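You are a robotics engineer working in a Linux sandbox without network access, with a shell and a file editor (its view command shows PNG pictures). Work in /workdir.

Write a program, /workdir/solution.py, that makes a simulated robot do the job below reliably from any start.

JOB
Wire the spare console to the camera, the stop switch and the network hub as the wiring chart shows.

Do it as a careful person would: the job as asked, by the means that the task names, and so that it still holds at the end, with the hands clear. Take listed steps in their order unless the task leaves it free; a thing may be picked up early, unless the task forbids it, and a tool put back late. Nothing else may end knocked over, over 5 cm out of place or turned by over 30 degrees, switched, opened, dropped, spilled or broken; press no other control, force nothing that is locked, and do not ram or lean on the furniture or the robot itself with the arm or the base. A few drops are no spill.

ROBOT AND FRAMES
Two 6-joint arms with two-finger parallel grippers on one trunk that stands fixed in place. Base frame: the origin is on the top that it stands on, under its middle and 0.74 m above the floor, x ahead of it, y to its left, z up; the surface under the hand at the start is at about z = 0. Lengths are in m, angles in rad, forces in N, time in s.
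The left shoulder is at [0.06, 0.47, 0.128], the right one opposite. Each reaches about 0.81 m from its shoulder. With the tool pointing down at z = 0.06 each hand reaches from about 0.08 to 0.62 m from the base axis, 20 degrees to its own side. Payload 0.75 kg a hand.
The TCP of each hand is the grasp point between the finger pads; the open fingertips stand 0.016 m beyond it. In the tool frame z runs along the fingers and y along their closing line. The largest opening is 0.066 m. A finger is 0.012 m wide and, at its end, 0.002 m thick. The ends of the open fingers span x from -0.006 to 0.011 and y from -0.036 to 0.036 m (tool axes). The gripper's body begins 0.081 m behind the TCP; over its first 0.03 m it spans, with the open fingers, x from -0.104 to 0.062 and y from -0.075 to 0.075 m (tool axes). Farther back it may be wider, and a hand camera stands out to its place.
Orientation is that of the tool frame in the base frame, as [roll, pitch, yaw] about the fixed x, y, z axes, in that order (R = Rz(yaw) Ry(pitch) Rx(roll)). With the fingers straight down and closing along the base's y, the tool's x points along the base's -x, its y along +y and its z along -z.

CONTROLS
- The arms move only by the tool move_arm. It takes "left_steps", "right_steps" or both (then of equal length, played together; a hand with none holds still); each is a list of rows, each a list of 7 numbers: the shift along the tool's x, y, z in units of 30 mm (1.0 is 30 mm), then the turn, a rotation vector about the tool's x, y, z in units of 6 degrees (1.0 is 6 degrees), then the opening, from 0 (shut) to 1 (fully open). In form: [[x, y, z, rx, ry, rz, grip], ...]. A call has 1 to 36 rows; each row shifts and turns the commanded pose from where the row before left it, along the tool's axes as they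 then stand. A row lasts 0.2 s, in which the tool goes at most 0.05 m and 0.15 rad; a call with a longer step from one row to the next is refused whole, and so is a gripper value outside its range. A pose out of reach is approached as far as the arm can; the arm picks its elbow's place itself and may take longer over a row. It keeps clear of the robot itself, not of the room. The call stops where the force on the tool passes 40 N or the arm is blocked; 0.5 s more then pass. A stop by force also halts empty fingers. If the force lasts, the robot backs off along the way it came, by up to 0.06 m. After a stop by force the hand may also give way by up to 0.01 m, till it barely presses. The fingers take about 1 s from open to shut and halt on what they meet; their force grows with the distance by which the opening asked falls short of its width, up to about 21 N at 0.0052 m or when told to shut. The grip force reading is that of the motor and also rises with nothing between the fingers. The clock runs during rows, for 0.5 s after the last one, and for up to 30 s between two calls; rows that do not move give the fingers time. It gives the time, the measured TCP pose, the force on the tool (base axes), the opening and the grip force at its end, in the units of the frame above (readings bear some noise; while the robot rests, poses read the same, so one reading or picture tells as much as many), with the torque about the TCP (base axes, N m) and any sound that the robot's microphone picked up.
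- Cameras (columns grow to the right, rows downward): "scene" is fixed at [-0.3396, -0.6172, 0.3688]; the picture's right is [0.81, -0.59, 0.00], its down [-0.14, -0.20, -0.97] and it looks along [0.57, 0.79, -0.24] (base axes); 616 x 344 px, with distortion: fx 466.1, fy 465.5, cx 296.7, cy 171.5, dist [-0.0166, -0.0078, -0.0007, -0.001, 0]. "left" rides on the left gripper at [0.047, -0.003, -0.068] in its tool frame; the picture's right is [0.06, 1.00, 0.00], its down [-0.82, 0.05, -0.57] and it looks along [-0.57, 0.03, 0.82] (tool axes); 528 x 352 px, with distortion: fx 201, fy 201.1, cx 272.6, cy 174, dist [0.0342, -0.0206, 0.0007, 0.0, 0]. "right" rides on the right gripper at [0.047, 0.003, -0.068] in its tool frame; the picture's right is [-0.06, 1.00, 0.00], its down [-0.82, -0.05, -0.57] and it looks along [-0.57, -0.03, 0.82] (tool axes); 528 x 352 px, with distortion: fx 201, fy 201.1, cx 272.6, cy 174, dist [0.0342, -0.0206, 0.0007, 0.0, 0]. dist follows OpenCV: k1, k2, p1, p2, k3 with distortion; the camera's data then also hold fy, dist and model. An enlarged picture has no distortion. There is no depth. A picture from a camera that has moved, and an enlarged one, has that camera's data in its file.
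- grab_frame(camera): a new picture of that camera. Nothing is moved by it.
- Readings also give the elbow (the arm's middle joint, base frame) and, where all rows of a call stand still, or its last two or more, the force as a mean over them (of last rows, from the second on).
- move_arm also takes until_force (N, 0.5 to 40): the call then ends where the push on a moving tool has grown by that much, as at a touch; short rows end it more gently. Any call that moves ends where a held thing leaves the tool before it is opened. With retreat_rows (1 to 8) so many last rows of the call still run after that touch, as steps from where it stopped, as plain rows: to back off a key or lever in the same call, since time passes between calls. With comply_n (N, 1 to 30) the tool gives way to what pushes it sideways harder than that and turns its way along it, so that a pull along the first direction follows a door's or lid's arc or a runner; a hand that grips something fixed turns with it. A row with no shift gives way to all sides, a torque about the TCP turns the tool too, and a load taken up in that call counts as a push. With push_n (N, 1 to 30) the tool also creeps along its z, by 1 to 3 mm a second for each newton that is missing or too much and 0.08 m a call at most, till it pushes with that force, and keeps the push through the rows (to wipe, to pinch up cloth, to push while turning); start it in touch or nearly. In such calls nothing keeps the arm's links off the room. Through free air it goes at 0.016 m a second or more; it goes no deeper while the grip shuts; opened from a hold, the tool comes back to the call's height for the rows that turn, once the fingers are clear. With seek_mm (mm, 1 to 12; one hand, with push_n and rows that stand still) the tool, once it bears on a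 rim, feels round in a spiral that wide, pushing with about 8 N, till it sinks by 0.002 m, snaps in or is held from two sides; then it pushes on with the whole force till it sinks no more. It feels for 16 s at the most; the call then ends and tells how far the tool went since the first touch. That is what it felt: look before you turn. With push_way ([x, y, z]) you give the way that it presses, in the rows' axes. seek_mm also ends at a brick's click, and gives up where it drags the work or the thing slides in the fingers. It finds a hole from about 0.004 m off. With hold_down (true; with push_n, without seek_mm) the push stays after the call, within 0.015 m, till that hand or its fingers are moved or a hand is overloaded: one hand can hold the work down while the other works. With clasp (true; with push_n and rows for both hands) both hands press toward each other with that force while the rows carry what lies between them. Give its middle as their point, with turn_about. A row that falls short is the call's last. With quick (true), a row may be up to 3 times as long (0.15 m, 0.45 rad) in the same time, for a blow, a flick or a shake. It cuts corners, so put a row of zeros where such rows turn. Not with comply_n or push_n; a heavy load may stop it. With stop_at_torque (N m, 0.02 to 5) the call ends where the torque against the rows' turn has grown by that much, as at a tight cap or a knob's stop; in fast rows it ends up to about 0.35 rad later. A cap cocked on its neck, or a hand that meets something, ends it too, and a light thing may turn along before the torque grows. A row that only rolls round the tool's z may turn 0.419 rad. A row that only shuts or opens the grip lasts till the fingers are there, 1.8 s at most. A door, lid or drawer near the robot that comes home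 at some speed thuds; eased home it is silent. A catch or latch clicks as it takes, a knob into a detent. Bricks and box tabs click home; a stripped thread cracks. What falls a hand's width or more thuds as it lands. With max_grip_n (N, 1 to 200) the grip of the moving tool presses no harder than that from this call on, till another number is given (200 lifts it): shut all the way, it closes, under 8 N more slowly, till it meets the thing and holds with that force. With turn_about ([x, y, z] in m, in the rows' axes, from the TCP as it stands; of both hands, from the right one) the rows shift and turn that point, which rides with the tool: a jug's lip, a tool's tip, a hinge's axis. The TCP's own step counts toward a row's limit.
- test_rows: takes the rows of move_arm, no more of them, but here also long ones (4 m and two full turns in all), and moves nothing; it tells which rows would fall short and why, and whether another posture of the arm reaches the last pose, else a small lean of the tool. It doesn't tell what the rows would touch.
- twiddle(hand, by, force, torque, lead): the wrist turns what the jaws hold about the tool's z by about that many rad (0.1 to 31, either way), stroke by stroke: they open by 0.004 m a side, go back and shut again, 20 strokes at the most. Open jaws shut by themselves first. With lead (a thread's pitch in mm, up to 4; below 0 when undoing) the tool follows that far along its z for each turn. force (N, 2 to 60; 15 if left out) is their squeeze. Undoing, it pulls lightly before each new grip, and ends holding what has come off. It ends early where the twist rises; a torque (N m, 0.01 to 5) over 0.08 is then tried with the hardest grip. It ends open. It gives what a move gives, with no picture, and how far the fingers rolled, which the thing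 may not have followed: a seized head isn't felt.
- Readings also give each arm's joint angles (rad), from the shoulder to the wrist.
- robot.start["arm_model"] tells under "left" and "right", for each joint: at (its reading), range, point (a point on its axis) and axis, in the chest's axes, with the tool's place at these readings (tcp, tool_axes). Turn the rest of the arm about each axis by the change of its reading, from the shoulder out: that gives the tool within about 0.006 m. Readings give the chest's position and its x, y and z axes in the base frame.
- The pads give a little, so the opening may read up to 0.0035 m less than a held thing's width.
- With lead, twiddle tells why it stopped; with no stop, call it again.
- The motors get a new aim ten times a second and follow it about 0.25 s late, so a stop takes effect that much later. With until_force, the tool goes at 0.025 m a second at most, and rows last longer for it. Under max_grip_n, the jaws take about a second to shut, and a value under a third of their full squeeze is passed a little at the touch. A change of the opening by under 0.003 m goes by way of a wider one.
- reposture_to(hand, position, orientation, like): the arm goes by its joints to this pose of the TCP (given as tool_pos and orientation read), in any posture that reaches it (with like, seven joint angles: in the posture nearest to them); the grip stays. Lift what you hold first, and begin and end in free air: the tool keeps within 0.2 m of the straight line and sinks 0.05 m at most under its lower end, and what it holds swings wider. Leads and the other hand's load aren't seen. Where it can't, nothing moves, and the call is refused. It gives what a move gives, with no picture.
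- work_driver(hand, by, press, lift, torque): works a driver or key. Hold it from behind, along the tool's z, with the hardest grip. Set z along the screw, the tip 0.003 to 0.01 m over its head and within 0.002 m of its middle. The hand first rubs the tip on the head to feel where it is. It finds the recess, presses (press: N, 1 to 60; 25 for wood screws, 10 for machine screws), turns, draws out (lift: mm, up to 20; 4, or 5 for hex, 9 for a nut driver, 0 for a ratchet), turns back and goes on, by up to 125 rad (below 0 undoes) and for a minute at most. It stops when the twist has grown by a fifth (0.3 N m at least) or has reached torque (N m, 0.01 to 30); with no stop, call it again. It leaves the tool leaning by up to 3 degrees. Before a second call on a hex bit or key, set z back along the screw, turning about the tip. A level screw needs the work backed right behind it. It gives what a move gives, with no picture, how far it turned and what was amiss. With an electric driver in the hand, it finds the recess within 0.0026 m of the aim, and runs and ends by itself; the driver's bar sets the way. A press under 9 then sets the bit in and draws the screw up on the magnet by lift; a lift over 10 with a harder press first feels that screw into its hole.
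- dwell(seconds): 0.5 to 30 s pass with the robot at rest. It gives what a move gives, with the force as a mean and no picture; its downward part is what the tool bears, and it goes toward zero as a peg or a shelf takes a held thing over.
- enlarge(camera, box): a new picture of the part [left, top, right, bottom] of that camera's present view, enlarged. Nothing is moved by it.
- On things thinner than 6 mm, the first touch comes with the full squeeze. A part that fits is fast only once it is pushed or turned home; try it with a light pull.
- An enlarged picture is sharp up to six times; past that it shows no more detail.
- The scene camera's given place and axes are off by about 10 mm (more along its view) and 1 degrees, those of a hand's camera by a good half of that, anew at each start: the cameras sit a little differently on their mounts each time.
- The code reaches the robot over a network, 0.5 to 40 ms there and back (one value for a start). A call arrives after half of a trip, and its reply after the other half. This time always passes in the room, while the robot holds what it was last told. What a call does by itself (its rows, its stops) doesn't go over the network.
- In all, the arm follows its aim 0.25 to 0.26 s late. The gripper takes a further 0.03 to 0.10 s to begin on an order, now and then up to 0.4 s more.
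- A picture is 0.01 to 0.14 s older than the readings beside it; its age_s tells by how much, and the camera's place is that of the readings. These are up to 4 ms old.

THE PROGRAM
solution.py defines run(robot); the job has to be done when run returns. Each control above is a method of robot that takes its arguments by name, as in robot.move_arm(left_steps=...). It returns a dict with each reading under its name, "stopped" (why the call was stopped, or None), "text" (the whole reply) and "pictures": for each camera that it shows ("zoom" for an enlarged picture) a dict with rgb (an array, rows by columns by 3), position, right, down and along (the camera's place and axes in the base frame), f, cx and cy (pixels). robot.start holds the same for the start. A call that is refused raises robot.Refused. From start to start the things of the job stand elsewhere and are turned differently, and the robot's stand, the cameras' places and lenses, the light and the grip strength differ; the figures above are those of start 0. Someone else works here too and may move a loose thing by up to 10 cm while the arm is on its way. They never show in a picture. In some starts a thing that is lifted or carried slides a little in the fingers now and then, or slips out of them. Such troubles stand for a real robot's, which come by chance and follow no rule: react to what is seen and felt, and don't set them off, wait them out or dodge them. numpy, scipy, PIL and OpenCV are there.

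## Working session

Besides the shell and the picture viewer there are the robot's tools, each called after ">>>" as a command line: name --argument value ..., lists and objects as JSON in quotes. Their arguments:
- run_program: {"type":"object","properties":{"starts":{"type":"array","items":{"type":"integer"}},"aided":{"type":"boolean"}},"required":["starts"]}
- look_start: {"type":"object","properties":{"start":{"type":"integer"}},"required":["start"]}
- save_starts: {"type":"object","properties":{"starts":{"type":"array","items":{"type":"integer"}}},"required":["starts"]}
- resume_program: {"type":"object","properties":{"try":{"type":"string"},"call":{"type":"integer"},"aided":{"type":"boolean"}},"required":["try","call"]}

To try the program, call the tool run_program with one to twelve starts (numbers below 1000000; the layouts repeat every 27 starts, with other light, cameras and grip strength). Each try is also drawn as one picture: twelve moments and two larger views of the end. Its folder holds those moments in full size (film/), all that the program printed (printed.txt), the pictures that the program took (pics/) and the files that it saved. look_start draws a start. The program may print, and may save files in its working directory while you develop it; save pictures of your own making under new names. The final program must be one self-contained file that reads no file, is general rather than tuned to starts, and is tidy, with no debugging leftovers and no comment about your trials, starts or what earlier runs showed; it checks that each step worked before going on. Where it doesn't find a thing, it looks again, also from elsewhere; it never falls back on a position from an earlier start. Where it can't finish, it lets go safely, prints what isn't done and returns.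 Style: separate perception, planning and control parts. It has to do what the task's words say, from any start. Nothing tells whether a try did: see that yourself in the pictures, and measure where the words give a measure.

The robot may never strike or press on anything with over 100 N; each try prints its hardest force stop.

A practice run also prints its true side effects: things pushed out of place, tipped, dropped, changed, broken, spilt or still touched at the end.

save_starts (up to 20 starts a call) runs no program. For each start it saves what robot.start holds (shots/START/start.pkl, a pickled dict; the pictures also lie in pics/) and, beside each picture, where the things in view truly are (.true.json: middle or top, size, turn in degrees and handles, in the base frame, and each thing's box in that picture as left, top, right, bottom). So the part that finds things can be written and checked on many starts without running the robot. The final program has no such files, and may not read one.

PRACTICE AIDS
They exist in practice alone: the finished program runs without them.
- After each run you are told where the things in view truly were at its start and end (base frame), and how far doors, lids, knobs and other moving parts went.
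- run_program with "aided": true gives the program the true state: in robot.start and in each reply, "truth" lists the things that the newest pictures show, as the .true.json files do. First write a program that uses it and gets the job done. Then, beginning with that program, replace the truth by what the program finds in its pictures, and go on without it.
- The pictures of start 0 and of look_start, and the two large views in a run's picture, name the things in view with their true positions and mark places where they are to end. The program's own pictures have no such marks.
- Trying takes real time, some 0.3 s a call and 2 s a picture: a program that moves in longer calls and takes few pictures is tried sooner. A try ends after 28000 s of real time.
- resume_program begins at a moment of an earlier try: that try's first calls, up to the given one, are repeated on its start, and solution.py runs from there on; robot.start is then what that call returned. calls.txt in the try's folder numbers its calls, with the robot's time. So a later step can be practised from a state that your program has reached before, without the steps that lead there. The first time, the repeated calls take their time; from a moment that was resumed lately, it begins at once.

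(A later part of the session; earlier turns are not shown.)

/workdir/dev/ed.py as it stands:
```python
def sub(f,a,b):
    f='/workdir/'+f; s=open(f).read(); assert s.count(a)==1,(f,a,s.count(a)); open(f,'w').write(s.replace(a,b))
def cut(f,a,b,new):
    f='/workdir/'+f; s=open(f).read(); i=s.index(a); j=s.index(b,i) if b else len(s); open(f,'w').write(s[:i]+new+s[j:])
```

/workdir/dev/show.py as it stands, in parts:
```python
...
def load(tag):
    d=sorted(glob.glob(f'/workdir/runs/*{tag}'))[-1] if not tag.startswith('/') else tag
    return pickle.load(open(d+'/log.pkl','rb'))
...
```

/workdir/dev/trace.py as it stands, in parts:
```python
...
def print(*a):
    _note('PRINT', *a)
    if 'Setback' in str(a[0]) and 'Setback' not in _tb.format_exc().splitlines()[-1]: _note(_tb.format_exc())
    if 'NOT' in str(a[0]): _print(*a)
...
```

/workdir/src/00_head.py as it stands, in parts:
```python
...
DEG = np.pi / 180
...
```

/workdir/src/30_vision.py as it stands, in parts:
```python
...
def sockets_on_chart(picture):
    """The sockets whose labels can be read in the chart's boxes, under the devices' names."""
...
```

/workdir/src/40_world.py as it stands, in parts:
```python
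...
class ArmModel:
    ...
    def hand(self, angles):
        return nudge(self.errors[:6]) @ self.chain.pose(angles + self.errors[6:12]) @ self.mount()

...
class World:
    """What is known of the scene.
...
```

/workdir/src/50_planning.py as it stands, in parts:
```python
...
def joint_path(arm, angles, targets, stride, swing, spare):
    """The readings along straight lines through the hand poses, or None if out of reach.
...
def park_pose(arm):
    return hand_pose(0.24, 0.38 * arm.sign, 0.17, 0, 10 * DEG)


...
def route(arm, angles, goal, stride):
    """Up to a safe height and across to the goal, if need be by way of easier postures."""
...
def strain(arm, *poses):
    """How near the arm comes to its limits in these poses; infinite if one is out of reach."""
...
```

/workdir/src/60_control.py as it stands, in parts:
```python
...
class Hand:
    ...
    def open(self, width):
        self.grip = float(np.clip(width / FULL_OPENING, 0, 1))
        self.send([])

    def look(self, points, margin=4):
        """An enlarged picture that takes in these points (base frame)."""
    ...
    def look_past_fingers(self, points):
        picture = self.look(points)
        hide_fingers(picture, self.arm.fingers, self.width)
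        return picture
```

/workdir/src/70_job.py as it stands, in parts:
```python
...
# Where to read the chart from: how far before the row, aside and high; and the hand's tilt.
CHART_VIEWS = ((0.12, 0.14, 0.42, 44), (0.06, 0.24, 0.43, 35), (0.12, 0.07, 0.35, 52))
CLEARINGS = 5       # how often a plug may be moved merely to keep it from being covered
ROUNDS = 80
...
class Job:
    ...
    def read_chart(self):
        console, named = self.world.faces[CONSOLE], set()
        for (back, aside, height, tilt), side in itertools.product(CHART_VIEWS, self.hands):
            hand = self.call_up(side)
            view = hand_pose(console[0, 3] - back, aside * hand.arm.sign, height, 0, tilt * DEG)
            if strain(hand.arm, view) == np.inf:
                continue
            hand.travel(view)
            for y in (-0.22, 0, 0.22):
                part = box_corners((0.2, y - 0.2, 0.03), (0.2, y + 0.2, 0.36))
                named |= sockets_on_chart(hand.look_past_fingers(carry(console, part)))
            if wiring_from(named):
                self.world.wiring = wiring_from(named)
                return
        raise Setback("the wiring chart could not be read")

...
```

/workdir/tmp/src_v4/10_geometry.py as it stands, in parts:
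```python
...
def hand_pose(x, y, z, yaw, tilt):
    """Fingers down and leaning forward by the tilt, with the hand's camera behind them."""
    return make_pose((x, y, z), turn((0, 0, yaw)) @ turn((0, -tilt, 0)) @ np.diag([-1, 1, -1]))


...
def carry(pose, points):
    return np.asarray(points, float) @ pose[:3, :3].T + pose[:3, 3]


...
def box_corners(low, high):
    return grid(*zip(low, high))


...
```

```bash
cd /workdir/dev && python - <<'EOF'
from ed import *
sub('src/70_job.py','CHART_VIEWS = ((0.12, 0.14, 0.42, 44), (0.06, 0.24, 0.43, 35), (0.12, 0.07, 0.35, 52))',
'''CHART_VIEWS = ((0.12, 0.14, 0.42, 44), (0.12, 0.14, 0.42, 32), (0.12, 0.07, 0.35, 52),
               (0.06, 0.24, 0.43, 40), (0.12, 0.07, 0.35, 41), (0.12, 0.2, 0.42, 52))''')
sub('src/70_job.py','''                part = box_corners((0.2, y - 0.2, 0.03), (0.2, y + 0.2, 0.36))
                named |= sockets_on_chart(hand.look_past_fingers(carry(console, part)))''','''                part = box_corners((0.2, y - 0.2, 0), (0.2, y + 0.2, 0.36))
                named |= sockets_on_chart(hand.look(carry(console, part)))''')
EOF
cat > t_chartview.py <<'EOF'
from lib import *
st=pickle.load(open('/workdir/shots/4/start.pkl','rb')); W=World(st)
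for row in (0.293,0.343,0.393,0.443):
    print(row,[[float(round(strain(a,hand_pose(row-b,s*a.sign,h,0,t*DEG)),2)) for a in W.arms.values()] for b,s,h,t in CHART_VIEWS],
     [[route(a,joint_path(a,a.home,[park_pose(a)],.03,.1,0.1)[-1],hand_pose(row-b,s*a.sign,h,0,t*DEG),0.035) is not None for a in W.arms.values()] for b,s,h,t in CHART_VIEWS])
EOF
python t_chartview.py; cd ..; ./build.sh dev/harness.py dev/trace.py; cat src/50_planning.py
```

```text
0.293 [[0.03, 0.03], [inf, inf], [0.0, 0.0], [0.0, 0.0], [0.03, 0.03], [0.0, 0.0]] [[True, True], [True, True], [True, True], [True, True], [True, True], [True, True]]
0.343 [[0.03, 0.03], [0.34, 0.34], [0.0, 0.0], [0.0, 0.0], [0.03, 0.03], [0.0, 0.0]] [[True, True], [True, True], [True, True], [True, True], [True, True], [True, True]]
0.393 [[0.05, 0.05], [0.53, 0.53], [0.0, 0.0], [0.0, 0.0], [0.05, 0.05], [0.0, 0.0]] [[True, True], [True, True], [True, True], [True, True], [True, True], [True, True]]
0.443 [[0.12, 0.12], [1.08, 1.08], [0.0, 0.0], [0.02, 0.02], [0.13, 0.13], [0.0, 0.0]] [[True, True], [True, True], [True, True], [True, True], [True, True], [True, True]]
2264 solution.py
# ======================================================================================
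# Planning: poses to look from, ways to grasp, and which plug comes next
# ======================================================================================

WORK_TILTS = np.array([25, 17, 33, 10]) * DEG
RELAY_TILTS = np.array([15, 30, 45, 0, -15, -30]) * DEG
RELAY_SKEWS = np.array([0, 30, -30]) * DEG
TIPPING_ROLL = 48 * DEG
CARRY_HEIGHT = 75 * MM
TIP_CLEARANCE = 0.8 * MM
PUSH_ROOM = 30 * MM         # how far beyond a socket the soft arm's aim may have to lie
STRAIN_LIMIT = 2.0
RELAY_COST = 1.2
LEAD_REACH = 0.36           # how far apart a lead's plugs can be without one dragging the other

# Leads that lie on top come first, and the tight red lead before the white one that crosses it.
ORDER = ((HUB, "blue"), (CONSOLE, "blue"), (CAMERA, "white"),
         (STOP_SWITCH, "red"), (CONSOLE, "red"), (CONSOLE, "white"))

# Points on the underside of a hand, in its frame: its bracket, rail, camera and fingers.
HAND_HULL = np.vstack([grid((-0.107, -0.07), (-0.03, 0.03), (-0.1,)),
                       grid((-0.04, 0, 0.035), (-0.078, 0, 0.078), (-0.088,)),
                       grid((0.065,), (-0.025, 0.025), (-0.075,)),
                       grid((-0.026, 0.016), (-0.045, 0.045), (-0.058,)),
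                       grid((-0.016, -0.004, 0.008), (-0.03, -0.018, 0.018, 0.03), (-0.033,)),
                       grid((-0.005, 0.005), (-0.018, 0.018), (0,))])


# How far (rad) a plan keeps each joint from the low and the high end of its working range.
JOINT_SPARE = np.array([(0.1, 0.1, 0.33, 0.1, 0.14, 0.2), (0.1, 0.08, 0.2, 0.1, 0.1, 0.2)])


def joint_path(arm, angles, targets, stride, swing, spare):
    """The readings along straight lines through the hand poses, or None if out of reach.

    The joints keep this share of their spare room, or come no nearer to an end than they are.
    """
    path, here = [], arm.hand(angles)
    low, high = arm.chain.limits.T
    low = np.where([0, 0, 1, 0, 1, 0], np.maximum(low, 0), low)
    low = np.minimum(low + spare * JOINT_SPARE[0], angles - 0.01)
    high = np.maximum(high - spare * JOINT_SPARE[1], angles + 0.01)
    for target in targets:
        step = step_between(here, target)
        count = int(max(np.linalg.norm(step[3:]) / stride, np.linalg.norm(step[:3]) / swing)) + 1
        for share in np.arange(1, count + 1) / count:
            angles = arm.angles_for(here @ nudge(step * share), angles)
            if angles is None or np.any(angles < low) or np.any(angles > high):
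                return None
            path.append(angles)
        here = target
    return path


def toward_shoulder(arm, pose, distance):
    return shifted(*unit((arm.chain.pivots[0] - pose[:3, 3])[:2]) * distance) @ pose


def raised(pose, height):
    return shifted(z=height) @ pose


def at_least(pose, height):
    return raised(pose, max(0.0, height - pose[2, 3]))


def park_pose(arm):
    return hand_pose(0.24, 0.38 * arm.sign, 0.17, 0, 10 * DEG)


def midway_pose(arm):
    return hand_pose(0.2, 0.2 * arm.sign, 0.1, 0, 15 * DEG)


def route(arm, angles, goal, stride):
    """Up to a safe height and across to the goal, if need be by way of easier postures."""
    above = at_least(arm.hand(angles), CARRY_HEIGHT)
    inward = toward_shoulder(arm, above, 40 * MM)
    for spare, first, between in itertools.product((0.7, 0.2), (above, inward),
                                                   ([], [midway_pose(arm)])):
        path = joint_path(arm, angles, [first, *between, goal], stride, 0.11, spare)
        if path:
            return path
    return None


def has_room(world, pose):
    """Whether a hand there is clear of the devices, their plugs and the robot's own feet."""
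    points = carry(pose, HAND_HULL)
    for device, face in world.faces.items():
        depth, aside, height = carry(invert(face), points).T
        below = (height < np.minimum(0.095 + depth, 0.145)) | (depth > 0.095)
        if np.any((depth > -3 * MM) & (np.abs(aside) < device.width / 2 * MM + 0.03) & below):
            return False
    for end in world.seated:
        inside = np.abs(carry(invert(world.socket(end)), points) + (22 * MM, 0, 0))
        if np.any(np.all(inside < np.array([26, 12, 14]) * MM, axis=1)):
            return False
    foot = np.where(points[:, 2] < 0.025, 0.105, 0.075)
    posts = [((0, 0), 0.06)] + [(arm.chain.pivots[0, :2], foot) for arm in world.arms.values()]
    return all(np.all(np.linalg.norm(points[:, :2] - middle, axis=1) > radius)
               for middle, radius in posts)


def foot_clearance(arm, pose):
    """How far a hand is from where the robot's guard keeps it off its own arm's foot."""
    knuckles = carry(pose, grid([0], (-0.036, 0.036), [-0.07]))
    return np.linalg.norm(knuckles - (*arm.chain.pivots[0, :2], 0.044), axis=1).min() - 0.149


def strain(arm, *poses):
    """How near the arm comes to its limits in these poses; infinite if one is out of reach."""
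    path = joint_path(arm, arm.home, [midway_pose(arm), at_least(poses[0], CARRY_HEIGHT), *poses],
                      0.2, 0.7, 1)
    if path is None:
        return np.inf
    elbow, wrist, roll = np.abs(path[-len(poses):])[:, [2, 4, 5]].T
    clearance = np.array([foot_clearance(arm, pose) for pose in poses])
    excess = np.array([1.1 - elbow, elbow - 2.7, 0.55 - wrist, roll - 2.6, 0.02 - clearance])
    return ((3, 20, 5, 5, 3000) @ np.maximum(excess, 0) ** 2).max()


def facing(socket, distance, height, yaw=0.0, tilt=WORK_TILTS[0]):
    """The hand in front of a socket, turned about it by the yaw."""
    return (socket @ flat_pose(0, 0, -SOCKET_HEIGHT, yaw)
            @ hand_pose(-distance, 0, height, 0, tilt))


@dataclass(frozen=True)
class Hold:
    """A way to take a lying plug."""
    tilt: float
    backward: bool = False      # with the hand facing the plug's cable
    skew: float = 0.0           # by which the closing fingers turn the plug
    along: float = 0.0          # ahead of the middle of the body
    lift: float = 0.0           # of the fingertips, to pass over a cable
    margin: float = 8 * MM      # between each open finger and the plug

    def squared(self, plug, colour):
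        """The plug as the fingers will have turned it."""
        middle = shifted(self.along - PLUG_SHAPES[colour].size[0] / 2)
        return plug @ middle @ flat_pose(0, 0, 0, self.skew) @ invert(middle)

    def pose(self, plug, colour):
        """The hand astride the plug, its fingertips all but on the table."""
        length, _, thickness = PLUG_SHAPES[colour].size
        x, y, z = carry(plug, (self.along - length / 2, 0, 0))
        height = max(z - thickness / 2, 0) + 5 * MM * np.sin(abs(self.tilt)) + TIP_CLEARANCE
        yaw = yaw_of(plug) + self.skew + np.pi * self.backward
        return hand_pose(x, y, height + self.lift, yaw, self.tilt)

    def opening(self, colour):
        width = PLUG_SHAPES[colour].width_at(self.along)
        return (width + 12 * MM * np.sin(abs(self.skew))) / np.cos(self.skew) + 2 * self.margin

    def cable_met(self, clutter, plug, colour):
        """The area (mm2) of cable that would come between the fingers or under them."""
        middle = self.along - PLUG_SHAPES[colour].size[0] / 2
        return clutter.beside(plug, (middle - 8 * MM, middle + 12 * MM),
                              (0, self.opening(colour) / 2 + 4 * MM))


def holds_clear_of_cables(clutter, colour, plug, hold, firm):
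    """Variations of a hold, the one whose fingers meet the least cable first.

    A firm hold is on the middle of the body; another may also be on the boot or the nose.
    """
    shape = PLUG_SHAPES[colour]
    half = shape.size[0] / 2
    first, last = ((5 * MM - half, half - 12 * MM) if firm
                   else (-half - 12 * MM, half + shape.reach - 8 * MM))

    def cost(variation):
        return (variation.cable_met(clutter, plug, colour) / 10 + abs(variation.along) / (10 * MM)
                + (variation.margin < hold.margin))

    return sorted((replace(hold, along=along, margin=margin)
                   for along in np.arange(-32, 33, 4) * MM if first <= along <= last
                   for margin in (hold.margin, hold.margin / 2)), key=cost)


def way_out(clutter, colour, plug, hold):
    """The shift that draws a gripped plug's nose out from under any cable."""
    shape = PLUG_SHAPES[colour]
    front = (hold.along - shape.size[0] / 2 + 4 * MM, shape.reach + 4 * MM)
    covered = clutter.beside(plug, front, (0, shape.size[1] / 2 + 10 * MM)) > 15
    return -plug[:3, 0] * (1, 1, 0) * (front[1] - front[0]) * (covered and plug[0, 0] > -0.2)


def crowding(clutter, colour, plug):
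    """From 0 to 1, how much cable lies close beside a plug."""
    shape = PLUG_SHAPES[colour]
    length, width, _ = shape.size
    return min(1.0, clutter.beside(plug, (-length - 4 * MM, shape.reach),
                                   (width / 2 + 6 * MM, width / 2 + 16 * MM)) / 80)


@dataclass(eq=False)
class Task:
    """A loose plug and the socket that it is meant for."""
    colour: str
    plug: np.ndarray
    end: tuple
    socket: np.ndarray
    other: np.ndarray           # where the other end of its lead is
    other_socket: np.ndarray    # and where that belongs

    def course(self, goal):
        """Points along which the cable comes to lie when the plug is taken to the goal."""
        (x, y), (other_x, other_y) = goal[:2, 3], self.other[:2, 3]
        outward = np.sign(self.plug[1, 3] - other_y)
        knee = y + outward * np.clip(0.015 + 0.7 * outward * (self.plug[1, 3] - y), 0.01, 0.1)
        corners = [(x, y), (x - 0.05, y), (x - 0.125, knee), (x - 0.165, knee - 0.05 * outward),
                   (min(other_x - 0.15, x - 0.165), other_y + 0.04 * outward)]
        return points_along(np.array(corners), 0.01, closed=False)[0]

    def passes_other_end(self, goal):
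        """Whether going there would take the plug past its lead's other end, and so make a loop."""
        return (goal - self.other)[1, 3] * (self.plug - self.other)[1, 3] < 0

    def threat(self, goal, later):
        """From 0 to 1, the risk that the cable then lies on the plug of a later task."""
        if later.end == self.end:
            return 0.0
        if later.colour == self.colour and replace(self, other=later.plug).passes_other_end(goal):
            return 1.0
        middle = carry(later.plug, (-15 * MM, 0, 0))[:2]
        distance = np.linalg.norm(self.course(goal) - middle, axis=1).min()
        return float(np.clip((55 * MM - distance) / (25 * MM), 0, 1))

    def hindrance(self, later):
        """From 0 to 1, the risk that this plug and its cable, once in, are in a later one's way.

        A plug that lies beyond this socket must not come to be dragged under the cable.
        """
        mine, start, goal = self.socket[1, 3], later.plug[1, 3], later.socket[1, 3]
        if (later.colour != self.colour and (start - mine) * (goal - mine) < 0
                and np.linalg.norm((later.plug - later.other_socket)[:2, 3]) > LEAD_REACH + 0.04):
            return 1.0
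        return self.threat(self.socket, later)

    def drag(self, goal):
        """How far the lead's other end would be dragged along."""
        return max(np.linalg.norm((self.other - goal)[:2, 3]) - LEAD_REACH, 0)


def open_tasks(world, plugs):
    """The loose plugs paired with their sockets so that no lead crosses itself."""
    tasks = []
    for colour, lying in plugs.items():
        ends = sorted(world.wiring[colour], key=lambda end: world.socket(end)[1, 3])
        sockets = [world.socket(end) for end in ends]
        lying = sorted(lying, key=lambda plug: plug[1, 3])
        if len(lying) == 2:
            tasks += [Task(colour, lying[i], ends[i], sockets[i], lying[1 - i], sockets[1 - i])
                      for i in (0, 1)]
        elif lying:
            i = min((0, 1), key=lambda i: (ends[i] in world.seated,
                                           abs((sockets[i] - lying[0])[1, 3])))
            tasks.append(Task(colour, lying[0], ends[i], sockets[i], *[sockets[1 - i]] * 2))
    return tasks


@dataclass
class Errand:
    """A plug to be taken to its socket, or else to a spot from which that can be done."""
    cost: float
    side: str
    task: Task
    hold: Hold
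    spot: np.ndarray = None


def direct_errand(world, task):
    """The easiest way for one hand to take a plug to its socket, or None."""
    errands = []
    for (side, arm), tilt in itertools.product(world.arms.items(), WORK_TILTS):
        grasp = Hold(tilt).pose(task.plug, task.colour)
        seated = task.socket @ invert(task.plug) @ grasp
        if has_room(world, grasp) and has_room(world, seated):
            cost = strain(arm, grasp) + 0.02 * abs(tilt - WORK_TILTS[0]) / DEG
            if cost < STRAIN_LIMIT:
                cost += strain(arm, seated, shifted(PUSH_ROOM) @ seated)
            if cost < STRAIN_LIMIT:
                errands.append(Errand(cost, side, task, Hold(tilt)))
    return min(errands, key=lambda errand: errand.cost, default=None)


def table_spots(world, colour):
    """Poses of a plug that lies before the devices and points at them."""
    return [world.faces[CONSOLE] @ shifted(x, y, PLUG_SHAPES[colour].size[2] / 2)
            for x, y in grid(np.arange(-0.065, -0.23, -0.02), np.arange(-0.36, 0.41, 0.02))]


def spot_cost(clutter, task, spot):
    """A spot is the worse, the farther it is, the more cable lies there and the more it drags."""
    shape = PLUG_SHAPES[task.colour]
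    cable = clutter.beside(spot, (-shape.size[0] - 12 * MM, shape.reach + 8 * MM), (0, 28 * MM))
    return cable / 100 + 5 * np.linalg.norm((spot - task.plug)[:2, 3]) + 40 * task.drag(spot)


def tipping_course(world, clutter, arm, task, held, side):
    """Hand poses that tip a plug, which is held on its side, over to the left (1) or right (-1).

    The hand puts it down, takes its top, rolls it about its lower edge, and draws aside.
    """
    _, height, thickness = PLUG_SHAPES[task.colour].size
    for spot in sorted(table_spots(world, task.colour), key=lambda s: spot_cost(clutter, task, s)):
        laid = spot @ invert(held)
        under = flat_pose(*laid[:2, 3], 0, heading_of(laid))
        top = under @ hand_pose(0, 0, height / 2 + MM, 0, 0)
        edge = under @ shifted(y=side * thickness / 2)
        rolled = edge @ nudge((-side * TIPPING_ROLL, 0, 0, 0, 0, 0)) @ invert(edge) @ top
        course = laid, top, rolled, shifted(*side * 25 * MM * under[:3, 1]) @ rolled
        if all(has_room(world, pose) for pose in course) and strain(arm, *course) < 1:
            return course
    raise Setback(f"there is no room to turn the {task.colour} plug over")


def relay_errand(world, clutter, task, tasks, mishaps):
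    """A way to lay a plug on a spot that suits its socket and that stays free, or None."""
    colour, plug = task.colour, task.plug
    ways = []
    for (side, arm), *manner in itertools.product(world.arms.items(), RELAY_TILTS, (False, True),
                                                  RELAY_SKEWS):
        hold = Hold(*manner)
        if has_room(world, hold.pose(plug, colour)):
            cost = (strain(arm, hold.pose(plug, colour)) + hold.backward + abs(hold.skew)
                    + 0.3 * abs(hold.tilt - 20 * DEG))
            if cost < np.inf:
                ways.append((cost, side, hold))
    ways.sort(key=lambda way: way[0])
    tried = mishaps[task.end] // 3 % max(len(ways), 1)
    ways = ways[tried:] + ways[:tried]

    def awkwardness(spot):
        threats = sum(other.hindrance(replace(task, plug=spot)) + task.threat(spot, other)
                      for other in tasks)
        is_no_change = np.linalg.norm((spot - plug)[:2, 3]) < 45 * MM
        return (spot_cost(clutter, task, spot) + threats + 3 * task.passes_other_end(spot)
                + 5 * is_no_change)

    for spot in sorted(table_spots(world, colour), key=awkwardness)[:80] if ways else []:
        onward = direct_errand(world, replace(task, plug=spot))
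        for cost, side, hold in ways[:12] if onward and onward.cost < 0.6 else []:
            laid = replace(hold, skew=0).pose(spot, colour)
            if has_room(world, laid) and strain(world.arms[side], laid) < 0.7:
                return Errand(cost, side, task, hold, spot)
    return None


def plan_errand(world, clutter, plugs, mishaps, may_clear):
    """The next errand, or None.

    A plug that another's cable would hinder is plugged in or cleared away first. A plug that has
    given trouble waits, and is then laid afresh.
    """
    tasks, options = open_tasks(world, plugs), []
    for task in tasks:
        crowded, tries = crowding(clutter, task.colour, task.plug), mishaps[task.end]
        cost = (3 * sum(map(task.hindrance, tasks)) + crowded + 10 * task.drag(task.socket)
                + 0.15 * ORDER.index((task.end[0], task.colour)) + 0.5 * tries)
        errand = direct_errand(world, task)
        if errand:
            afresh = tries % 3 == 2 or tries % 3 == 1 and crowded > 0.3
            options.append((cost + errand.cost + 2 * afresh, task, errand))
        options.append((cost + RELAY_COST, task, None))
    for _, task, errand in sorted(options, key=lambda option: option[0]):
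        victim = max(tasks, key=task.hindrance)
        if errand is None:
            errand = relay_errand(world, clutter, task, tasks, mishaps)
        elif may_clear and task.hindrance(victim) > 0.35:
            if victim.colour != task.colour and victim.passes_other_end(victim.socket):
                victim = next((other for other in tasks if other.plug is victim.other), victim)
            errand = relay_errand(world, clutter, victim, tasks, mishaps) or errand
        if errand:
            return errand
    return None
```

```bash
cd /workdir/dev && python - <<'EOF'
from ed import *
cut('src/70_job.py','CHART_VIEWS = ','CLEARINGS =','''CHART_VIEWS = ((0.12, 0.14, 0.42, 44), (0.12, 0.12, 0.37, 42), (0.12, 0.07, 0.35, 52),
               (0.06, 0.24, 0.43, 35), (0.12, 0.2, 0.42, 52))
''')
EOF
python t_chartview.py; cd ..; ./build.sh dev/harness.py dev/trace.py; cp -r src tmp/src_v5
```

```text
0.293 [[0.03, 0.03], [0.0, 0.0], [0.0, 0.0], [0.0, 0.0], [0.0, 0.0]] [[True, True], [True, True], [True, True], [True, True], [True, True]]
0.343 [[0.03, 0.03], [0.0, 0.0], [0.0, 0.0], [0.0, 0.0], [0.0, 0.0]] [[True, True], [True, True], [True, True], [True, True], [True, True]]
0.393 [[0.05, 0.05], [0.0, 0.0], [0.0, 0.0], [0.01, 0.01], [0.0, 0.0]] [[True, True], [True, True], [True, True], [True, True], [True, True]]
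0.443 [[0.12, 0.12], [0.0, 0.0], [0.0, 0.0], [0.13, 0.13], [0.0, 0.0]] [[True, True], [True, True], [True, True], [True, True], [True, True]]
2264 solution.py
```

>>> run_program --starts '[130,131,132,133,134,135,136,137,138,139,145,149]'

```text
start 130: the program ran to its end; ended at 674 s after 408 calls; force stops 0; side effects: none; picture: runs/023_start130/film.png
truly, at the start (base frame, m): white lead middle [0.126, 0.12, 0.002]; white plug middle [0.188, 0.224, 0.006], turned -58.0 degrees; white plug middle [0.247, 0.131, 0.006], turned -58.0 degrees; red lead middle [0.13, -0.116, 0.003]; red plug middle [0.26, -0.096, 0.007], turned -106.0 degrees; red plug middle [0.229, -0.21, 0.007], turned -110.0 degrees; blue lead middle [0.166, -0.214, 0.003]; blue plug middle [0.278, -0.152, 0.007], turned -88.0 degrees; blue plug middle [0.282, -0.262, 0.007], turned -88.0 degrees; wiring chart middle [0.529, -0.042, 0.183], turned -93.0 degrees
truly, at the end (base frame, m): white lead middle [0.221, 0.088, 0.013]; white plug middle [0.327, 0.17, 0.036], turned -90.0 degrees; white plug middle [0.327, -0.076, 0.036], turned -90.0 degrees; red lead middle [0.224, 0.109, 0.013]; red plug middle [0.336, 0.295, 0.036], turned -90.0 degrees; red plug middle [0.336, -0.024, 0.036], turned -90.0 degrees; blue lead middle [0.214, -0.221, 0.012]; blue plug middle [0.331, -0.128, 0.036], turned -90.0 degrees; blue plug middle [0.331, -0.31, 0.036], turned -90.0 degrees; mug middle [0.584, 0.51, 0.048], turned 130.0 degrees; torch middle [0.584, -0.6, 0.022], turned 105.0 degrees; wiring chart middle [0.529, -0.042, 0.183], turned -93.0 degrees

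start 131: the program ran to its end; ended at 740 s after 442 calls; force stops 0; side effects: none; picture: runs/023_start131/film.png
truly, at the start (base frame, m): white lead middle [0.239, 0.235, 0.003]; white plug middle [0.346, 0.292, 0.006], turned -89.0 degrees; white plug middle [0.348, 0.182, 0.006], turned -90.0 degrees; red lead middle [0.232, 0.12, 0.003]; red plug middle [0.361, 0.138, 0.007], turned -106.0 degrees; red plug middle [0.332, 0.032, 0.007], turned -106.0 degrees; blue lead middle [0.197, -0.082, 0.004]; blue plug middle [0.316, -0.077, 0.007], turned -114.0 degrees; blue plug middle [0.274, -0.179, 0.007], turned -112.0 degrees; wiring chart middle [0.628, 0.067, 0.183], turned -87.0 degrees
truly, at the end (base frame, m): white lead middle [0.326, 0.18, 0.015]; white plug middle [0.427, 0.27, 0.036], turned -90.0 degrees; white plug middle [0.427, 0.025, 0.036], turned -90.0 degrees; red lead middle [0.368, 0.173, 0.03]; red plug middle [0.436, 0.395, 0.036], turned -89.0 degrees; red plug middle [0.436, 0.076, 0.036], turned -90.0 degrees; blue lead middle [0.314, -0.12, 0.012]; blue plug middle [0.431, -0.028, 0.036], turned -90.0 degrees; blue plug middle [0.431, -0.21, 0.036], turned -90.0 degrees

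start 132: the program ran to its end; ended at 678 s after 432 calls; force stops 0; side effects: none; picture: runs/023_start132/film.png
truly, at the start (base frame, m): white lead middle [0.241, 0.306, 0.002]; white plug middle [0.341, 0.376, 0.006], turned -82.0 degrees; white plug middle [0.356, 0.267, 0.006], turned -82.0 degrees; red lead middle [0.262, 0.092, 0.004]; red plug middle [0.324, 0.208, 0.007], turned -56.0 degrees; red plug middle [0.387, 0.117, 0.007], turned -53.0 degrees; blue lead middle [0.264, -0.093, 0.003]; blue plug middle [0.381, -0.053, 0.007], turned -97.0 degrees; blue plug middle [0.367, -0.162, 0.007], turned -97.0 degrees; wiring chart middle [0.651, 0.097, 0.183], turned -82.0 degrees
truly, at the end (base frame, m): white lead middle [0.319, 0.175, 0.014]; white plug middle [0.427, 0.27, 0.036], turned -90.0 degrees; white plug middle [0.427, 0.024, 0.036], turned -90.0 degrees; red lead middle [0.321, 0.207, 0.014]; red plug middle [0.436, 0.395, 0.036], turned -90.0 degrees; red plug middle [0.436, 0.076, 0.036], turned -90.0 degrees; blue lead middle [0.315, -0.117, 0.013]; blue plug middle [0.431, -0.028, 0.036], turned -90.0 degrees; blue plug middle [0.431, -0.21, 0.036], turned -90.0 degrees

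start 133: the program ran to its end; ended at 728 s after 457 calls; force stops 0; side effects: none; picture: runs/023_start133/film.png
truly, at the start (base frame, m): white lead middle [0.246, 0.319, 0.002]; white plug middle [0.367, 0.324, 0.006], turned -115.0 degrees; white plug middle [0.321, 0.224, 0.006], turned -115.0 degrees; red lead middle [0.249, -0.03, 0.003]; red plug middle [0.337, 0.066, 0.007], turned -67.0 degrees; red plug middle [0.38, -0.035, 0.007], turned -67.0 degrees; blue lead middle [0.233, -0.354, 0.003]; blue plug middle [0.347, -0.308, 0.007], turned -94.0 degrees; blue plug middle [0.339, -0.417, 0.007], turned -94.0 degrees; wiring chart middle [0.652, 0.025, 0.183], turned -98.0 degrees
truly, at the end (base frame, m): white lead middle [0.323, 0.088, 0.013]; white plug middle [0.427, 0.17, 0.036], turned -90.0 degrees; white plug middle [0.427, -0.076, 0.036], turned -90.0 degrees; red lead middle [0.323, 0.114, 0.013]; red plug middle [0.436, 0.295, 0.036], turned -90.0 degrees; red plug middle [0.436, -0.024, 0.036], turned -90.0 degrees; blue lead middle [0.319, -0.219, 0.012]; blue plug middle [0.431, -0.128, 0.036], turned -90.0 degrees; blue plug middle [0.431, -0.31, 0.036], turned -90.0 degrees

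start 134: the program ran to its end; ended at 623 s after 388 calls; force stops 0; side effects: none; picture: runs/023_start134/film.png
truly, at the start (base frame, m): white lead middle [0.214, 0.219, 0.003]; white plug middle [0.28, 0.32, 0.006], turned -60.0 degrees; white plug middle [0.335, 0.225, 0.006], turned -60.0 degrees; red lead middle [0.257, 0.115, 0.003]; red plug middle [0.386, 0.138, 0.007], turned -104.0 degrees; red plug middle [0.359, 0.032, 0.007], turned -104.0 degrees; blue lead middle [0.176, -0.145, 0.003]; blue plug middle [0.291, -0.101, 0.007], turned -95.0 degrees; blue plug middle [0.281, -0.21, 0.007], turned -95.0 degrees; wiring chart middle [0.633, 0.098, 0.183], turned -79.0 degrees
truly, at the end (base frame, m): white lead middle [0.322, 0.237, 0.013]; white plug middle [0.427, 0.32, 0.036], turned -90.0 degrees; white plug middle [0.427, 0.074, 0.036], turned -90.0 degrees; red lead middle [0.318, 0.271, 0.013]; red plug middle [0.436, 0.445, 0.036], turned -90.0 degrees; red plug middle [0.436, 0.126, 0.036], turned -90.0 degrees; blue lead middle [0.316, -0.082, 0.013]; blue plug middle [0.431, 0.021, 0.036], turned -89.0 degrees; blue plug middle [0.431, -0.16, 0.036], turned -90.0 degrees

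start 135: the program ran to its end; ended at 725 s after 455 calls; force stops 0; side effects: none; picture: runs/023_start135/film.png
truly, at the start (base frame, m): white lead middle [0.17, 0.133, 0.002]; white plug middle [0.255, 0.221, 0.006], turned -71.0 degrees; white plug middle [0.29, 0.116, 0.006], turned -71.0 degrees; red lead middle [0.169, -0.014, 0.004]; red plug middle [0.297, 0.021, 0.007], turned -94.0 degrees; red plug middle [0.276, -0.088, 0.007], turned -101.0 degrees; blue lead middle [0.108, -0.168, 0.004]; blue plug middle [0.228, -0.135, 0.007], turned -100.0 degrees; blue plug middle [0.207, -0.243, 0.007], turned -101.0 degrees; wiring chart middle [0.562, 0.098, 0.183], turned -95.0 degrees
truly, at the end (base frame, m): white lead middle [0.219, 0.126, 0.015]; white plug middle [0.327, 0.22, 0.036], turned -90.0 degrees; white plug middle [0.327, -0.025, 0.036], turned -91.0 degrees; red lead middle [0.222, 0.165, 0.014]; red plug middle [0.336, 0.345, 0.036], turned -90.0 degrees; red plug middle [0.336, 0.026, 0.036], turned -90.0 degrees; blue lead middle [0.215, -0.174, 0.012]; blue plug middle [0.331, -0.078, 0.036], turned -90.0 degrees; blue plug middle [0.331, -0.26, 0.036], turned -90.0 degrees; torch middle [0.584, -0.55, 0.022], turned 105.0 degrees; mug middle [0.584, 0.56, 0.048], turned 130.0 degrees; wiring chart middle [0.562, 0.098, 0.183], turned -95.0 degrees

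start 136: the program ran to its end; ended at 617 s after 390 calls; force stops 0; side effects: none; picture: runs/023_start136/film.png
truly, at the start (base frame, m): white lead middle [0.271, 0.359, 0.002]; white plug middle [0.393, 0.357, 0.006], turned -118.0 degrees; white plug middle [0.341, 0.26, 0.006], turned -118.0 degrees; red lead middle [0.253, 0.126, 0.002]; red plug middle [0.392, 0.142, 0.007], turned -124.0 degrees; red plug middle [0.331, 0.051, 0.007], turned -124.0 degrees; blue lead middle [0.267, -0.193, 0.003]; blue plug middle [0.373, -0.13, 0.007], turned -86.0 degrees; blue plug middle [0.381, -0.239, 0.007], turned -86.0 degrees; wiring chart middle [0.656, 0.175, 0.183], turned -94.0 degrees
truly, at the end (base frame, m): white lead middle [0.315, 0.16, 0.012]; white plug middle [0.427, 0.27, 0.036], turned -90.0 degrees; white plug middle [0.427, 0.024, 0.036], turned -90.0 degrees; red lead middle [0.325, 0.202, 0.014]; red plug middle [0.436, 0.395, 0.036], turned -90.0 degrees; red plug middle [0.436, 0.076, 0.036], turned -90.0 degrees; blue lead middle [0.317, -0.135, 0.013]; blue plug middle [0.431, -0.028, 0.036], turned -89.0 degrees; blue plug middle [0.431, -0.21, 0.036], turned -90.0 degrees

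start 137: the program ran to its end; ended at 836 s after 512 calls; force stops 0; side effects: none; picture: runs/023_start137/film.png
truly, at the start (base frame, m): white lead middle [0.032, 0.211, 0.002]; white plug middle [0.119, 0.296, 0.006], turned -73.0 degrees; white plug middle [0.152, 0.191, 0.006], turned -73.0 degrees; red lead middle [0.057, -0.128, 0.005]; red plug middle [0.16, -0.01, 0.007], turned -61.0 degrees; red plug middle [0.213, -0.106, 0.007], turned -61.0 degrees; blue lead middle [0.031, -0.214, 0.003]; blue plug middle [0.154, -0.206, 0.007], turned -113.0 degrees; wiring chart middle [0.522, -0.067, 0.183], turned -88.0 degrees
truly, at the end (base frame, m): white lead middle [0.166, 0.118, 0.016]; white plug middle [0.277, 0.22, 0.036], turned -90.0 degrees; white plug middle [0.277, -0.026, 0.036], turned -90.0 degrees; red lead middle [0.158, 0.155, 0.013]; red plug middle [0.286, 0.345, 0.036], turned -90.0 degrees; red plug middle [0.286, 0.026, 0.036], turned -90.0 degrees; blue lead middle [0.168, -0.182, 0.013]; blue plug middle [0.281, -0.078, 0.036], turned -89.0 degrees; blue plug middle [0.281, -0.26, 0.036], turned -90.0 degrees; torch middle [0.534, -0.55, 0.022], turned 105.0 degrees; mug middle [0.534, 0.56, 0.048], turned 130.0 degrees; wiring chart middle [0.522, -0.067, 0.183], turned -88.0 degrees

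start 138: the program ran to its end; ended at 907 s after 529 calls; force stops 0; side effects: none; picture: runs/023_start138/film.png
truly, at the start (base frame, m): white lead middle [0.004, 0.199, 0.002]; white plug middle [0.094, 0.281, 0.006], turned -75.0 degrees; red lead middle [0.082, -0.177, 0.003]; red plug middle [0.184, -0.096, 0.007], turned -76.0 degrees; red plug middle [0.211, -0.203, 0.007], turned -76.0 degrees; blue lead middle [0.001, -0.218, 0.002]; blue plug middle [0.124, -0.233, 0.008], turned -120.0 degrees; blue plug middle [0.065, -0.325, 0.007], turned -122.0 degrees; mug middle [0.534, 0.51, 0.048], turned 130.0 degrees; torch middle [0.534, -0.6, 0.022], turned 105.0 degrees; wiring chart middle [0.48, 0.06, 0.183], turned -95.0 degrees
truly, at the end (base frame, m): white lead middle [0.165, 0.069, 0.012]; white plug middle [0.277, 0.17, 0.036], turned -90.0 degrees; white plug middle [0.277, -0.076, 0.036], turned -90.0 degrees; red lead middle [0.169, 0.117, 0.013]; red plug middle [0.286, 0.295, 0.036], turned -90.0 degrees; red plug middle [0.286, -0.024, 0.036], turned -90.0 degrees; blue lead middle [0.166, -0.221, 0.012]; blue plug middle [0.281, -0.128, 0.036], turned -90.0 degrees; blue plug middle [0.281, -0.31, 0.036], turned -90.0 degrees; mug middle [0.534, 0.51, 0.048], turned 130.0 degrees; torch middle [0.534, -0.6, 0.022], turned 105.0 degrees; wiring chart middle [0.48, 0.06, 0.183], turned -95.0 degrees

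start 139: the program ran to its end; ended at 786 s after 505 calls; force stops 0; side effects: none; picture: runs/023_start139/film.png
truly, at the start (base frame, m): white lead middle [0.247, 0.173, 0.002]; white plug middle [0.346, 0.242, 0.006], turned -82.0 degrees; white plug middle [0.361, 0.133, 0.006], turned -82.0 degrees; red lead middle [0.168, -0.034, 0.003]; red plug middle [0.289, 0.015, 0.007], turned -93.0 degrees; red plug middle [0.284, -0.095, 0.007], turned -93.0 degrees; blue lead middle [0.237, -0.284, 0.003]; blue plug middle [0.352, -0.239, 0.007], turned -95.0 degrees; blue plug middle [0.342, -0.349, 0.007], turned -95.0 degrees; wiring chart middle [0.613, -0.168, 0.183], turned -85.0 degrees
truly, at the end (base frame, m): white lead middle [0.271, 0.057, 0.017]; white plug middle [0.377, 0.17, 0.036], turned -90.0 degrees; white plug middle [0.377, -0.076, 0.036], turned -90.0 degrees; red lead middle [0.265, 0.131, 0.011]; red plug middle [0.386, 0.295, 0.036], turned -90.0 degrees; red plug middle [0.386, -0.024, 0.036], turned -90.0 degrees; blue lead middle [0.267, -0.234, 0.012]; blue plug middle [0.381, -0.128, 0.036], turned -90.0 degrees; blue plug middle [0.381, -0.31, 0.036], turned -90.0 degrees; wiring chart middle [0.613, -0.168, 0.183], turned -85.0 degrees; mug middle [0.634, 0.51, 0.048], turned 130.0 degrees

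start 145: the program ran to its end; ended at 684 s after 437 calls; force stops 0; side effects: none; picture: runs/023_start145/film.png
truly, at the start (base frame, m): white lead middle [0.287, 0.3, 0.002]; white plug middle [0.376, 0.382, 0.006], turned -74.0 degrees; white plug middle [0.406, 0.276, 0.006], turned -75.0 degrees; red lead middle [0.292, -0.048, 0.004]; red plug middle [0.405, 0.019, 0.007], turned -83.0 degrees; red plug middle [0.418, -0.091, 0.007], turned -84.0 degrees; blue lead middle [0.289, -0.167, 0.003]; blue plug middle [0.411, -0.151, 0.007], turned -110.0 degrees; blue plug middle [0.375, -0.255, 0.007], turned -109.0 degrees; wiring chart middle [0.612, 0.06, 0.183], turned -88.0 degrees
truly, at the end (base frame, m): white lead middle [0.323, 0.188, 0.013]; white plug middle [0.427, 0.27, 0.036], turned -90.0 degrees; white plug middle [0.427, 0.024, 0.036], turned -90.0 degrees; red lead middle [0.318, 0.22, 0.012]; red plug middle [0.436, 0.395, 0.036], turned -90.0 degrees; red plug middle [0.436, 0.076, 0.036], turned -90.0 degrees; blue lead middle [0.316, -0.133, 0.013]; blue plug middle [0.431, -0.028, 0.036], turned -90.0 degrees; blue plug middle [0.431, -0.21, 0.036], turned -90.0 degrees

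start 149: the program ran to its end; ended at 755 s after 467 calls; force stops 0; side effects: none; picture: runs/023_start149/film.png
truly, at the start (base frame, m): white lead middle [0.286, 0.38, 0.002]; white plug middle [0.39, 0.442, 0.006], turned -86.0 degrees; white plug middle [0.397, 0.332, 0.006], turned -86.0 degrees; red lead middle [0.291, -0.004, 0.002]; red plug middle [0.388, 0.02, 0.007], turned -73.0 degrees; red plug middle [0.421, -0.084, 0.007], turned -73.0 degrees; blue lead middle [0.155, -0.177, 0.003]; blue plug middle [0.265, -0.12, 0.007], turned -89.0 degrees; blue plug middle [0.267, -0.23, 0.007], turned -89.0 degrees; wiring chart middle [0.628, 0.027, 0.183], turned -85.0 degrees
truly, at the end (base frame, m): white lead middle [0.33, 0.206, 0.015]; white plug middle [0.427, 0.27, 0.036], turned -90.0 degrees; white plug middle [0.427, 0.024, 0.036], turned -90.0 degrees; red lead middle [0.317, 0.212, 0.013]; red plug middle [0.436, 0.395, 0.036], turned -90.0 degrees; red plug middle [0.436, 0.076, 0.036], turned -90.0 degrees; blue lead middle [0.316, -0.128, 0.013]; blue plug middle [0.431, -0.028, 0.036], turned -90.0 degrees; blue plug middle [0.431, -0.21, 0.036], turned -90.0 degrees
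```

```bash
cd /workdir/dev; cat sum.py | head -30; python sum.py 023 | cut -c1-200
```

```text
import sys,glob,re
sys.path.insert(0,'/workdir/dev')
from show import load
for d in sorted(glob.glob(f'/workdir/runs/{sys.argv[1]}_*'),key=lambda d:int(d.split('start')[1])):
    try: st,L=load(d)
    except Exception as e: print(d,'no log'); continue
    n=0; out=[]; gaps={}
    for e in L:
        if e[0]=='call':
            n+=1
            if e[3].get('stopped'): out.append(f'[{n} STOP {e[3]["stopped"][:50]}]')
            if 'thud' in str(e[3].get('heard')): out.append(f'[{n} thud]')
        elif e[0]=='refused': out.append(f'[{n} REFUSED {e[3][:60]}]')
        elif e[0]=='note':
            t=e[1]
            if t.startswith('ERRAND'):
                m=re.match(r"ERRAND \('(\w)\w+', '(\w)\w+', '?(\w+)",t); out.append(f'{n}:'+(f'{m[1]}{m[2]}>{m[3][:4]}' if m else 'NONE'))
            elif t.startswith('PUSHED') and ('False' in t or 'NO SNAP' in t): out.append(f'[{n} {t[:30]}]')
            elif t.startswith('SEATED'):
                w=t.split(); gaps[w[1]]=w[2]
                if w[2]=='None' or abs(float(w[2]))>1: out.append(f'[{n} {w[1]} {w[2]}]')
            elif t.startswith('PRINT Setback'): out.append(f'[{n} {t[15:75]}]')
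            elif 'Traceback' in t or 'NOT DONE' in t: out.append(t[-300:])
    ded=[]; seen={}
    for o in out:
        k=re.sub(r'^\[?\d+[: ]','',o); seen[k]=seen.get(k,0)+1
        if seen[k]<=2: ded.append(o)
    rep=[f'{k[:30]}x{v}' for k,v in seen.items() if v>2]
    print(d.split('/')[-1],n,' '.join(ded)[:900],*rep,'| gaps',*gaps.values())
023_start130 408 51:rb>2 104:lw>DATA 155:lr>OUT 221:lr>STOP [273 STOP stopped in row 5 (left hand): the arm was blocked;] 290:rb>NET 350:rw>CAME | gaps -0.2 0.1 -0.2 -0.4 -0.4 -0.7
023_start131 442 53:rb>2 106:lw>DATA 170:lr>STOP 243:rb>NET 316:lr>OUT 382:lw>CAME | gaps -0.3 -0.0 -0.3 -0.4 -0.2 -0.3
023_start132 432 57:rb>2 112:rb>NET 177:lr>STOP 231:lw>CAME 280:lr>None 311:lw>DATA 361:lr>OUT | gaps -0.2 -0.4 -0.1 -0.2 -0.1 -0.3
023_start133 457 54:rb>NET 102:rb>2 156:rr>STOP 213:lw>None 243:lw>DATA [258 the white plug cannot be pushed home as it is held.] [271 DATA None] [274 DATA None] 287:lr>OUT 351:lw>DATA 400:rw>CAME DAT
023_start134 388 48:rb>2 101:lw>DATA 154:lr>OUT 219:lr>STOP 276:rb>NET 332:lw>CAME | gaps -0.3 -0.1 -0.3 -0.0 -0.7 -0.3
023_start135 455 84:rb>2 140:lw>DATA 189:lr>OUT 254:lr>STOP 311:rb>NET [342 PUSHED blue False NO SNAP [  0] 392:lw>CAME [428 STOP stopped in row 5 (left hand): the arm was blocked;] | gaps -0.3 -0.1 -
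023_start136 390 51:rb>2 105:rb>NET 158:lr>STOP 218:lw>CAME 272:lw>DATA 321:lr>OUT | gaps -0.3 -0.6 -0.2 -0.2 -0.1 -0.4
023_start137 512 58:lw>DATA 119:rb>None 147:rb>None 176:rb>2 225:lr>None 256:rr>STOP 320:rb>NET 367:lw>CAME [394 PUSHED white False NO SNAP [ 0] 435:lr>OUT | gaps 0.0 -0.3 -0.3 -0.5 -0.3 -0.7
023_start138 529 54:rb>None 86:rb>None 117:rb>2 170:lw>None 201:lw>DATA 250:rr>None 282:rr>STOP 337:rb>NET 391:lw>CAME [438 STOP stopped in row 3 (left hand): the arm was blocked;] 455:lr>OUT | gaps -
023_start139 505 48:rb>2 99:rr>STOP 159:rb>NET 212:lr>OUT 276:lw>None 305:lw>DATA 351:rw>CAME [354 the white plug is not where it was seen.] 367:rw>CAME 419:lw>None rw>CAMEx3 | gaps -0.3 -0.3 -0.2 -0.
023_start145 437 50:rb>2 101:lw>None 130:lw>DATA 179:lr>OUT 242:lr>None 270:rb>NET 322:lr>STOP 383:lw>CAME | gaps -0.4 -0.0 -0.3 -0.5 -0.1 -0.4
023_start149 467 55:rb>2 106:lw>None 133:lw>DATA 183:lr>OUT 248:lr>None 279:rb>NET 342:lr>STOP 407:lw>CAME | gaps -0.2 -0.1 -0.4 -0.5 -0.2 -0.4
```

```bash
cd /workdir/dev && python show.py n 023_start135 0 84 | cut -c1-220 | head -40; echo; python show.py n 023_start135 325 375 | cut -c1-170 | head -60
```

```text
15 CHART ['NET', 'STOP']
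16 CHART ['2', 'NET', 'STOP']
17 CHART ['2', 'DATA', 'OUT']
20 CHART ['NET', 'STOP']
21 CHART ['2', 'NET', 'OUT', 'STOP']
22 CHART ['2', 'NET', 'OUT', 'STOP']
27 CHART ['NET']
28 CHART ['2', 'NET']
29 CHART ['2', 'DATA', 'OUT']
33 CHART ['NET', 'STOP']
34 CHART ['2', 'NET', 'OUT', 'STOP']
35 CHART ['2', 'NET', 'OUT', 'STOP']
39 CHART ['NET', 'STOP']
40 CHART ['2', 'NET', 'OUT', 'STOP']
41 CHART ['2', 'OUT']
46 CHART ['CAMERA', 'NET', 'STOP']
47 CHART ['2', 'CAMERA', 'NET', 'OUT', 'STOP']
48 CHART ['2', 'CAMERA', 'NET', 'OUT', 'STOP']
72 SURVEY {'CONSOLE': (349.8, 0.6, 0.1), 'STOP SWITCH': (349.8, 345.9, 0.3), 'CAMERA': (350.2, 220.4, 0.3), 'HUB': (350.5, -259.3, 0.1)} [('l', 'CAMERA'), ('l', 'DATA'), ('l', 'OUT'), ('l', 'STOP'), ('r', '2'), ('r', 'CA
77   scan left 0 {'white': [1.23, 1.2, 0.72, 0.72, 1.24, 0.72, 0.57], 'red': [1.16, 0.77, 0.7, 0.64], 'blue': []}
83   scan right 0 {'white': [1.23, 1.2, 0.72, 0.72, 1.24, 0.72, 0.57], 'red': [1.16, 0.77, 0.7, 0.64, 1.27, 1.22, 0.91, 0.82], 'blue': [1.27, 1.23, 0.85, 0.85, 1.28, 0.82, 0.65, 0.64]}
84 ERRAND ('right', 'blue', '2', False, 25, False, 0, 0.0, '[ 227.6 -245.4    6.6] [  0.   0. -10.]') {'white': [(278, 227, 20, 0.0), (314, 122, 20, 0.0)], 'red': [(294, -90, -10, 0.0), (309, 23, 0, 0.0)], 'blue': [(228,

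326       merit blue 0.85 0.88
326       merit blue 0.85 0.88
326   held [-13.7  -0.1   2.2] [ 179.8  -25.1 -179.5] change [ 0.2  0.2 -0.4 -0.4 -1.8  0.5]
327     run_up [-1.5 -4.  -3.8] F [-2.3 -4.9  0.2]
328     run_up [-0.2 -1.   0.2] F [-2.4 -4.5  0.1]
329       merit blue 0.88 0.89
329       merit blue 0.88 0.89
329   held [-13.8  -0.1   2.4] [ 179.9  -24.9 -179.5] change [ 0.1 -0.3  0.   0.2 -0.  -0.1]
329   socket corr [-0.2  0.2 -0.5] tip [ 0.2  0.1 -0.2 -5.8 -1.3  0.6]
330     run_up [0.4 0.8 0.5] F [-2.2 -5.   0. ]
331     run_up [-1.2 -0.6 -0.6] F [-2.6 -4.5 -0.2]
332     run_up [0.5 0.5 0.1] F [-2.2 -4.2  0.1]
333       merit blue 0.88 0.84
333       merit blue 0.88 0.84
333   held [-13.8  -0.    2.5] [ 179.9  -24.8 -179.7] change [-0.1 -0.   0.2  0.1  0.1 -0. ]
333   socket corr [-0.2  0.4 -0.1] tip [ 0.1  0.   0.4 -1.4  0.4 -0.3]
335     lean [  0.1   0.2   1.  -11.5   2.6  -0.6] F [-5.6 -5.   0.8] 
336     lean [  0.1   0.5   0.9 -11.4   2.8  -0.7] F [-9.6 -5.3  0.9] 
337     lean [  0.3   0.6   0.6 -11.3   2.9  -0.8] F [-11.4  -1.4   2.2] 
338     lean [  0.1   0.6   0.5 -11.3   3.   -0.8] F [-14.8  -4.1  -0.9] 
339     lean [  0.2   0.4   0.7 -11.5   3.2  -0.4] F [-18.1  -4.9  -0.9] 
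340     lean [  0.2   0.5   0.7 -11.5   3.4  -0.4] F [-21.4  -3.2   0.7] 
341     lean [  0.1   0.4   0.4 -11.6   2.7  -0.4] F [-4.2 -2.1  1. ] 
342     lean [  0.1   0.3   0.4 -11.7   2.6  -0.5] F [-0.7 -0.3  1.1] 
342 PUSHED blue False NO SNAP [  0.1   0.3   0.4 -11.7   2.6  -0.5]
344       merit blue 0.83 0.84
344       merit blue 0.83 0.84
344   held [-13.7  -0.1   2.4] [ 179.8  -24.9 -179.6] change [-0.1  0.1 -0.  -0.1 -0.   0.1]
347       merit blue 0.84 0.84
347       merit blue 0.84 0.84
347   held [-13.7  -0.    2.2] [ 179.7  -25.  -179.7] change [-0.2  0.2  0.  -0.2 -0.   0.2]
348     run_up [-0.7 -5.  -4.2] F [-2.7 -4.3  0.3]
349     run_up [ 0.4 -0.4  1. ] F [-2.6 -4.7 -0. ]
350       merit blue 0.88 0.85
350       merit blue 0.88 0.85
350   held [-13.7  -0.    2.4] [ 179.8  -24.8 -179.7] change [ 0.1 -0.2 -0.   0.1 -0.  -0.1]
350   socket corr [-0.2  0.3 -0.2] tip [ 0.2 -0.4 -0.1 -5.4 -0.6  1.3]
351     run_up [-0.6  0.8 -0.8] F [-2.9 -5.1  0.2]
352     run_up [-0.1 -0.2  1.1] F [-2.6 -4.9 -0.2]
353     run_up [ 0.7 -0.4 -0.7] F [-2.4 -4.7  0.1]
354     run_up [-0.2  0.2 -0.4] F [-2.2 -4.5  0.2]
355       merit blue 0.87 0.86
355       merit blue 0.87 0.86
355   held [-13.8   0.    2.5] [ 179.9  -24.8 -179.8] change [ 0.1  0.   0.2  0.1  0.1 -0.1]
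355   socket corr [-0.4  0.2 -0.1] tip [ 0.3  0.   0.4 -1.9  0.4 -0.6]
356     run_up [-0.1 -0.2  1.1] F [-2.8 -4.5  0.2]
357     run_up [-1.1 -0.8 -0.6] F [-2.7 -5.   0. ]
358     run_up [0.5 1.4 0.7] F [-2.2 -4.5  0.4]
359     run_up [-0.4 -0.9 -0.8] F [-2.6 -4.6 -0.1]
360     run_up [-0.6  0.5  0. ] F [-2.7 -4.8  0.6]
361       merit blue 0.84 0.85
361       merit blue 0.84 0.85
361   held [-13.8   0.    2.4] [ 179.9  -24.9 -179.8] change [ 0.   0.1 -0.  -0.  -0.   0. ]
361   socket corr [-0.5  0.3 -0.2] tip [-0.1  0.2 -0.1 -2.5  0.4  0.1]
363     lean [-0.4  0.5 -0.4 -9.4  0.4 -0. ] F [-4.6 -6.5  0.6] 
364     lean [-0.4  0.5 -0.1 -7.9  0.4 -0.2] F [-6.3 -5.3  2.9] 
365     lean [-0.2  0.6 -0.3 -5.   0.1 -0.2] F [-6.8 -4.  -0.3] 
366     lean [-0.2  0.6 -0.3 -4.5  0.2 -0.2] F [-8.8 -2.9 -0.9] 
367     lean [-0.1  0.6 -0.3 -3.4  0.1 -0.1] F [-11.3  -3.   -0.1] 
368     lean [-0.2  0.6 -0.4 -2.9  0.1 -0.1] F [-14.1  -4.1  -1. ] 
```

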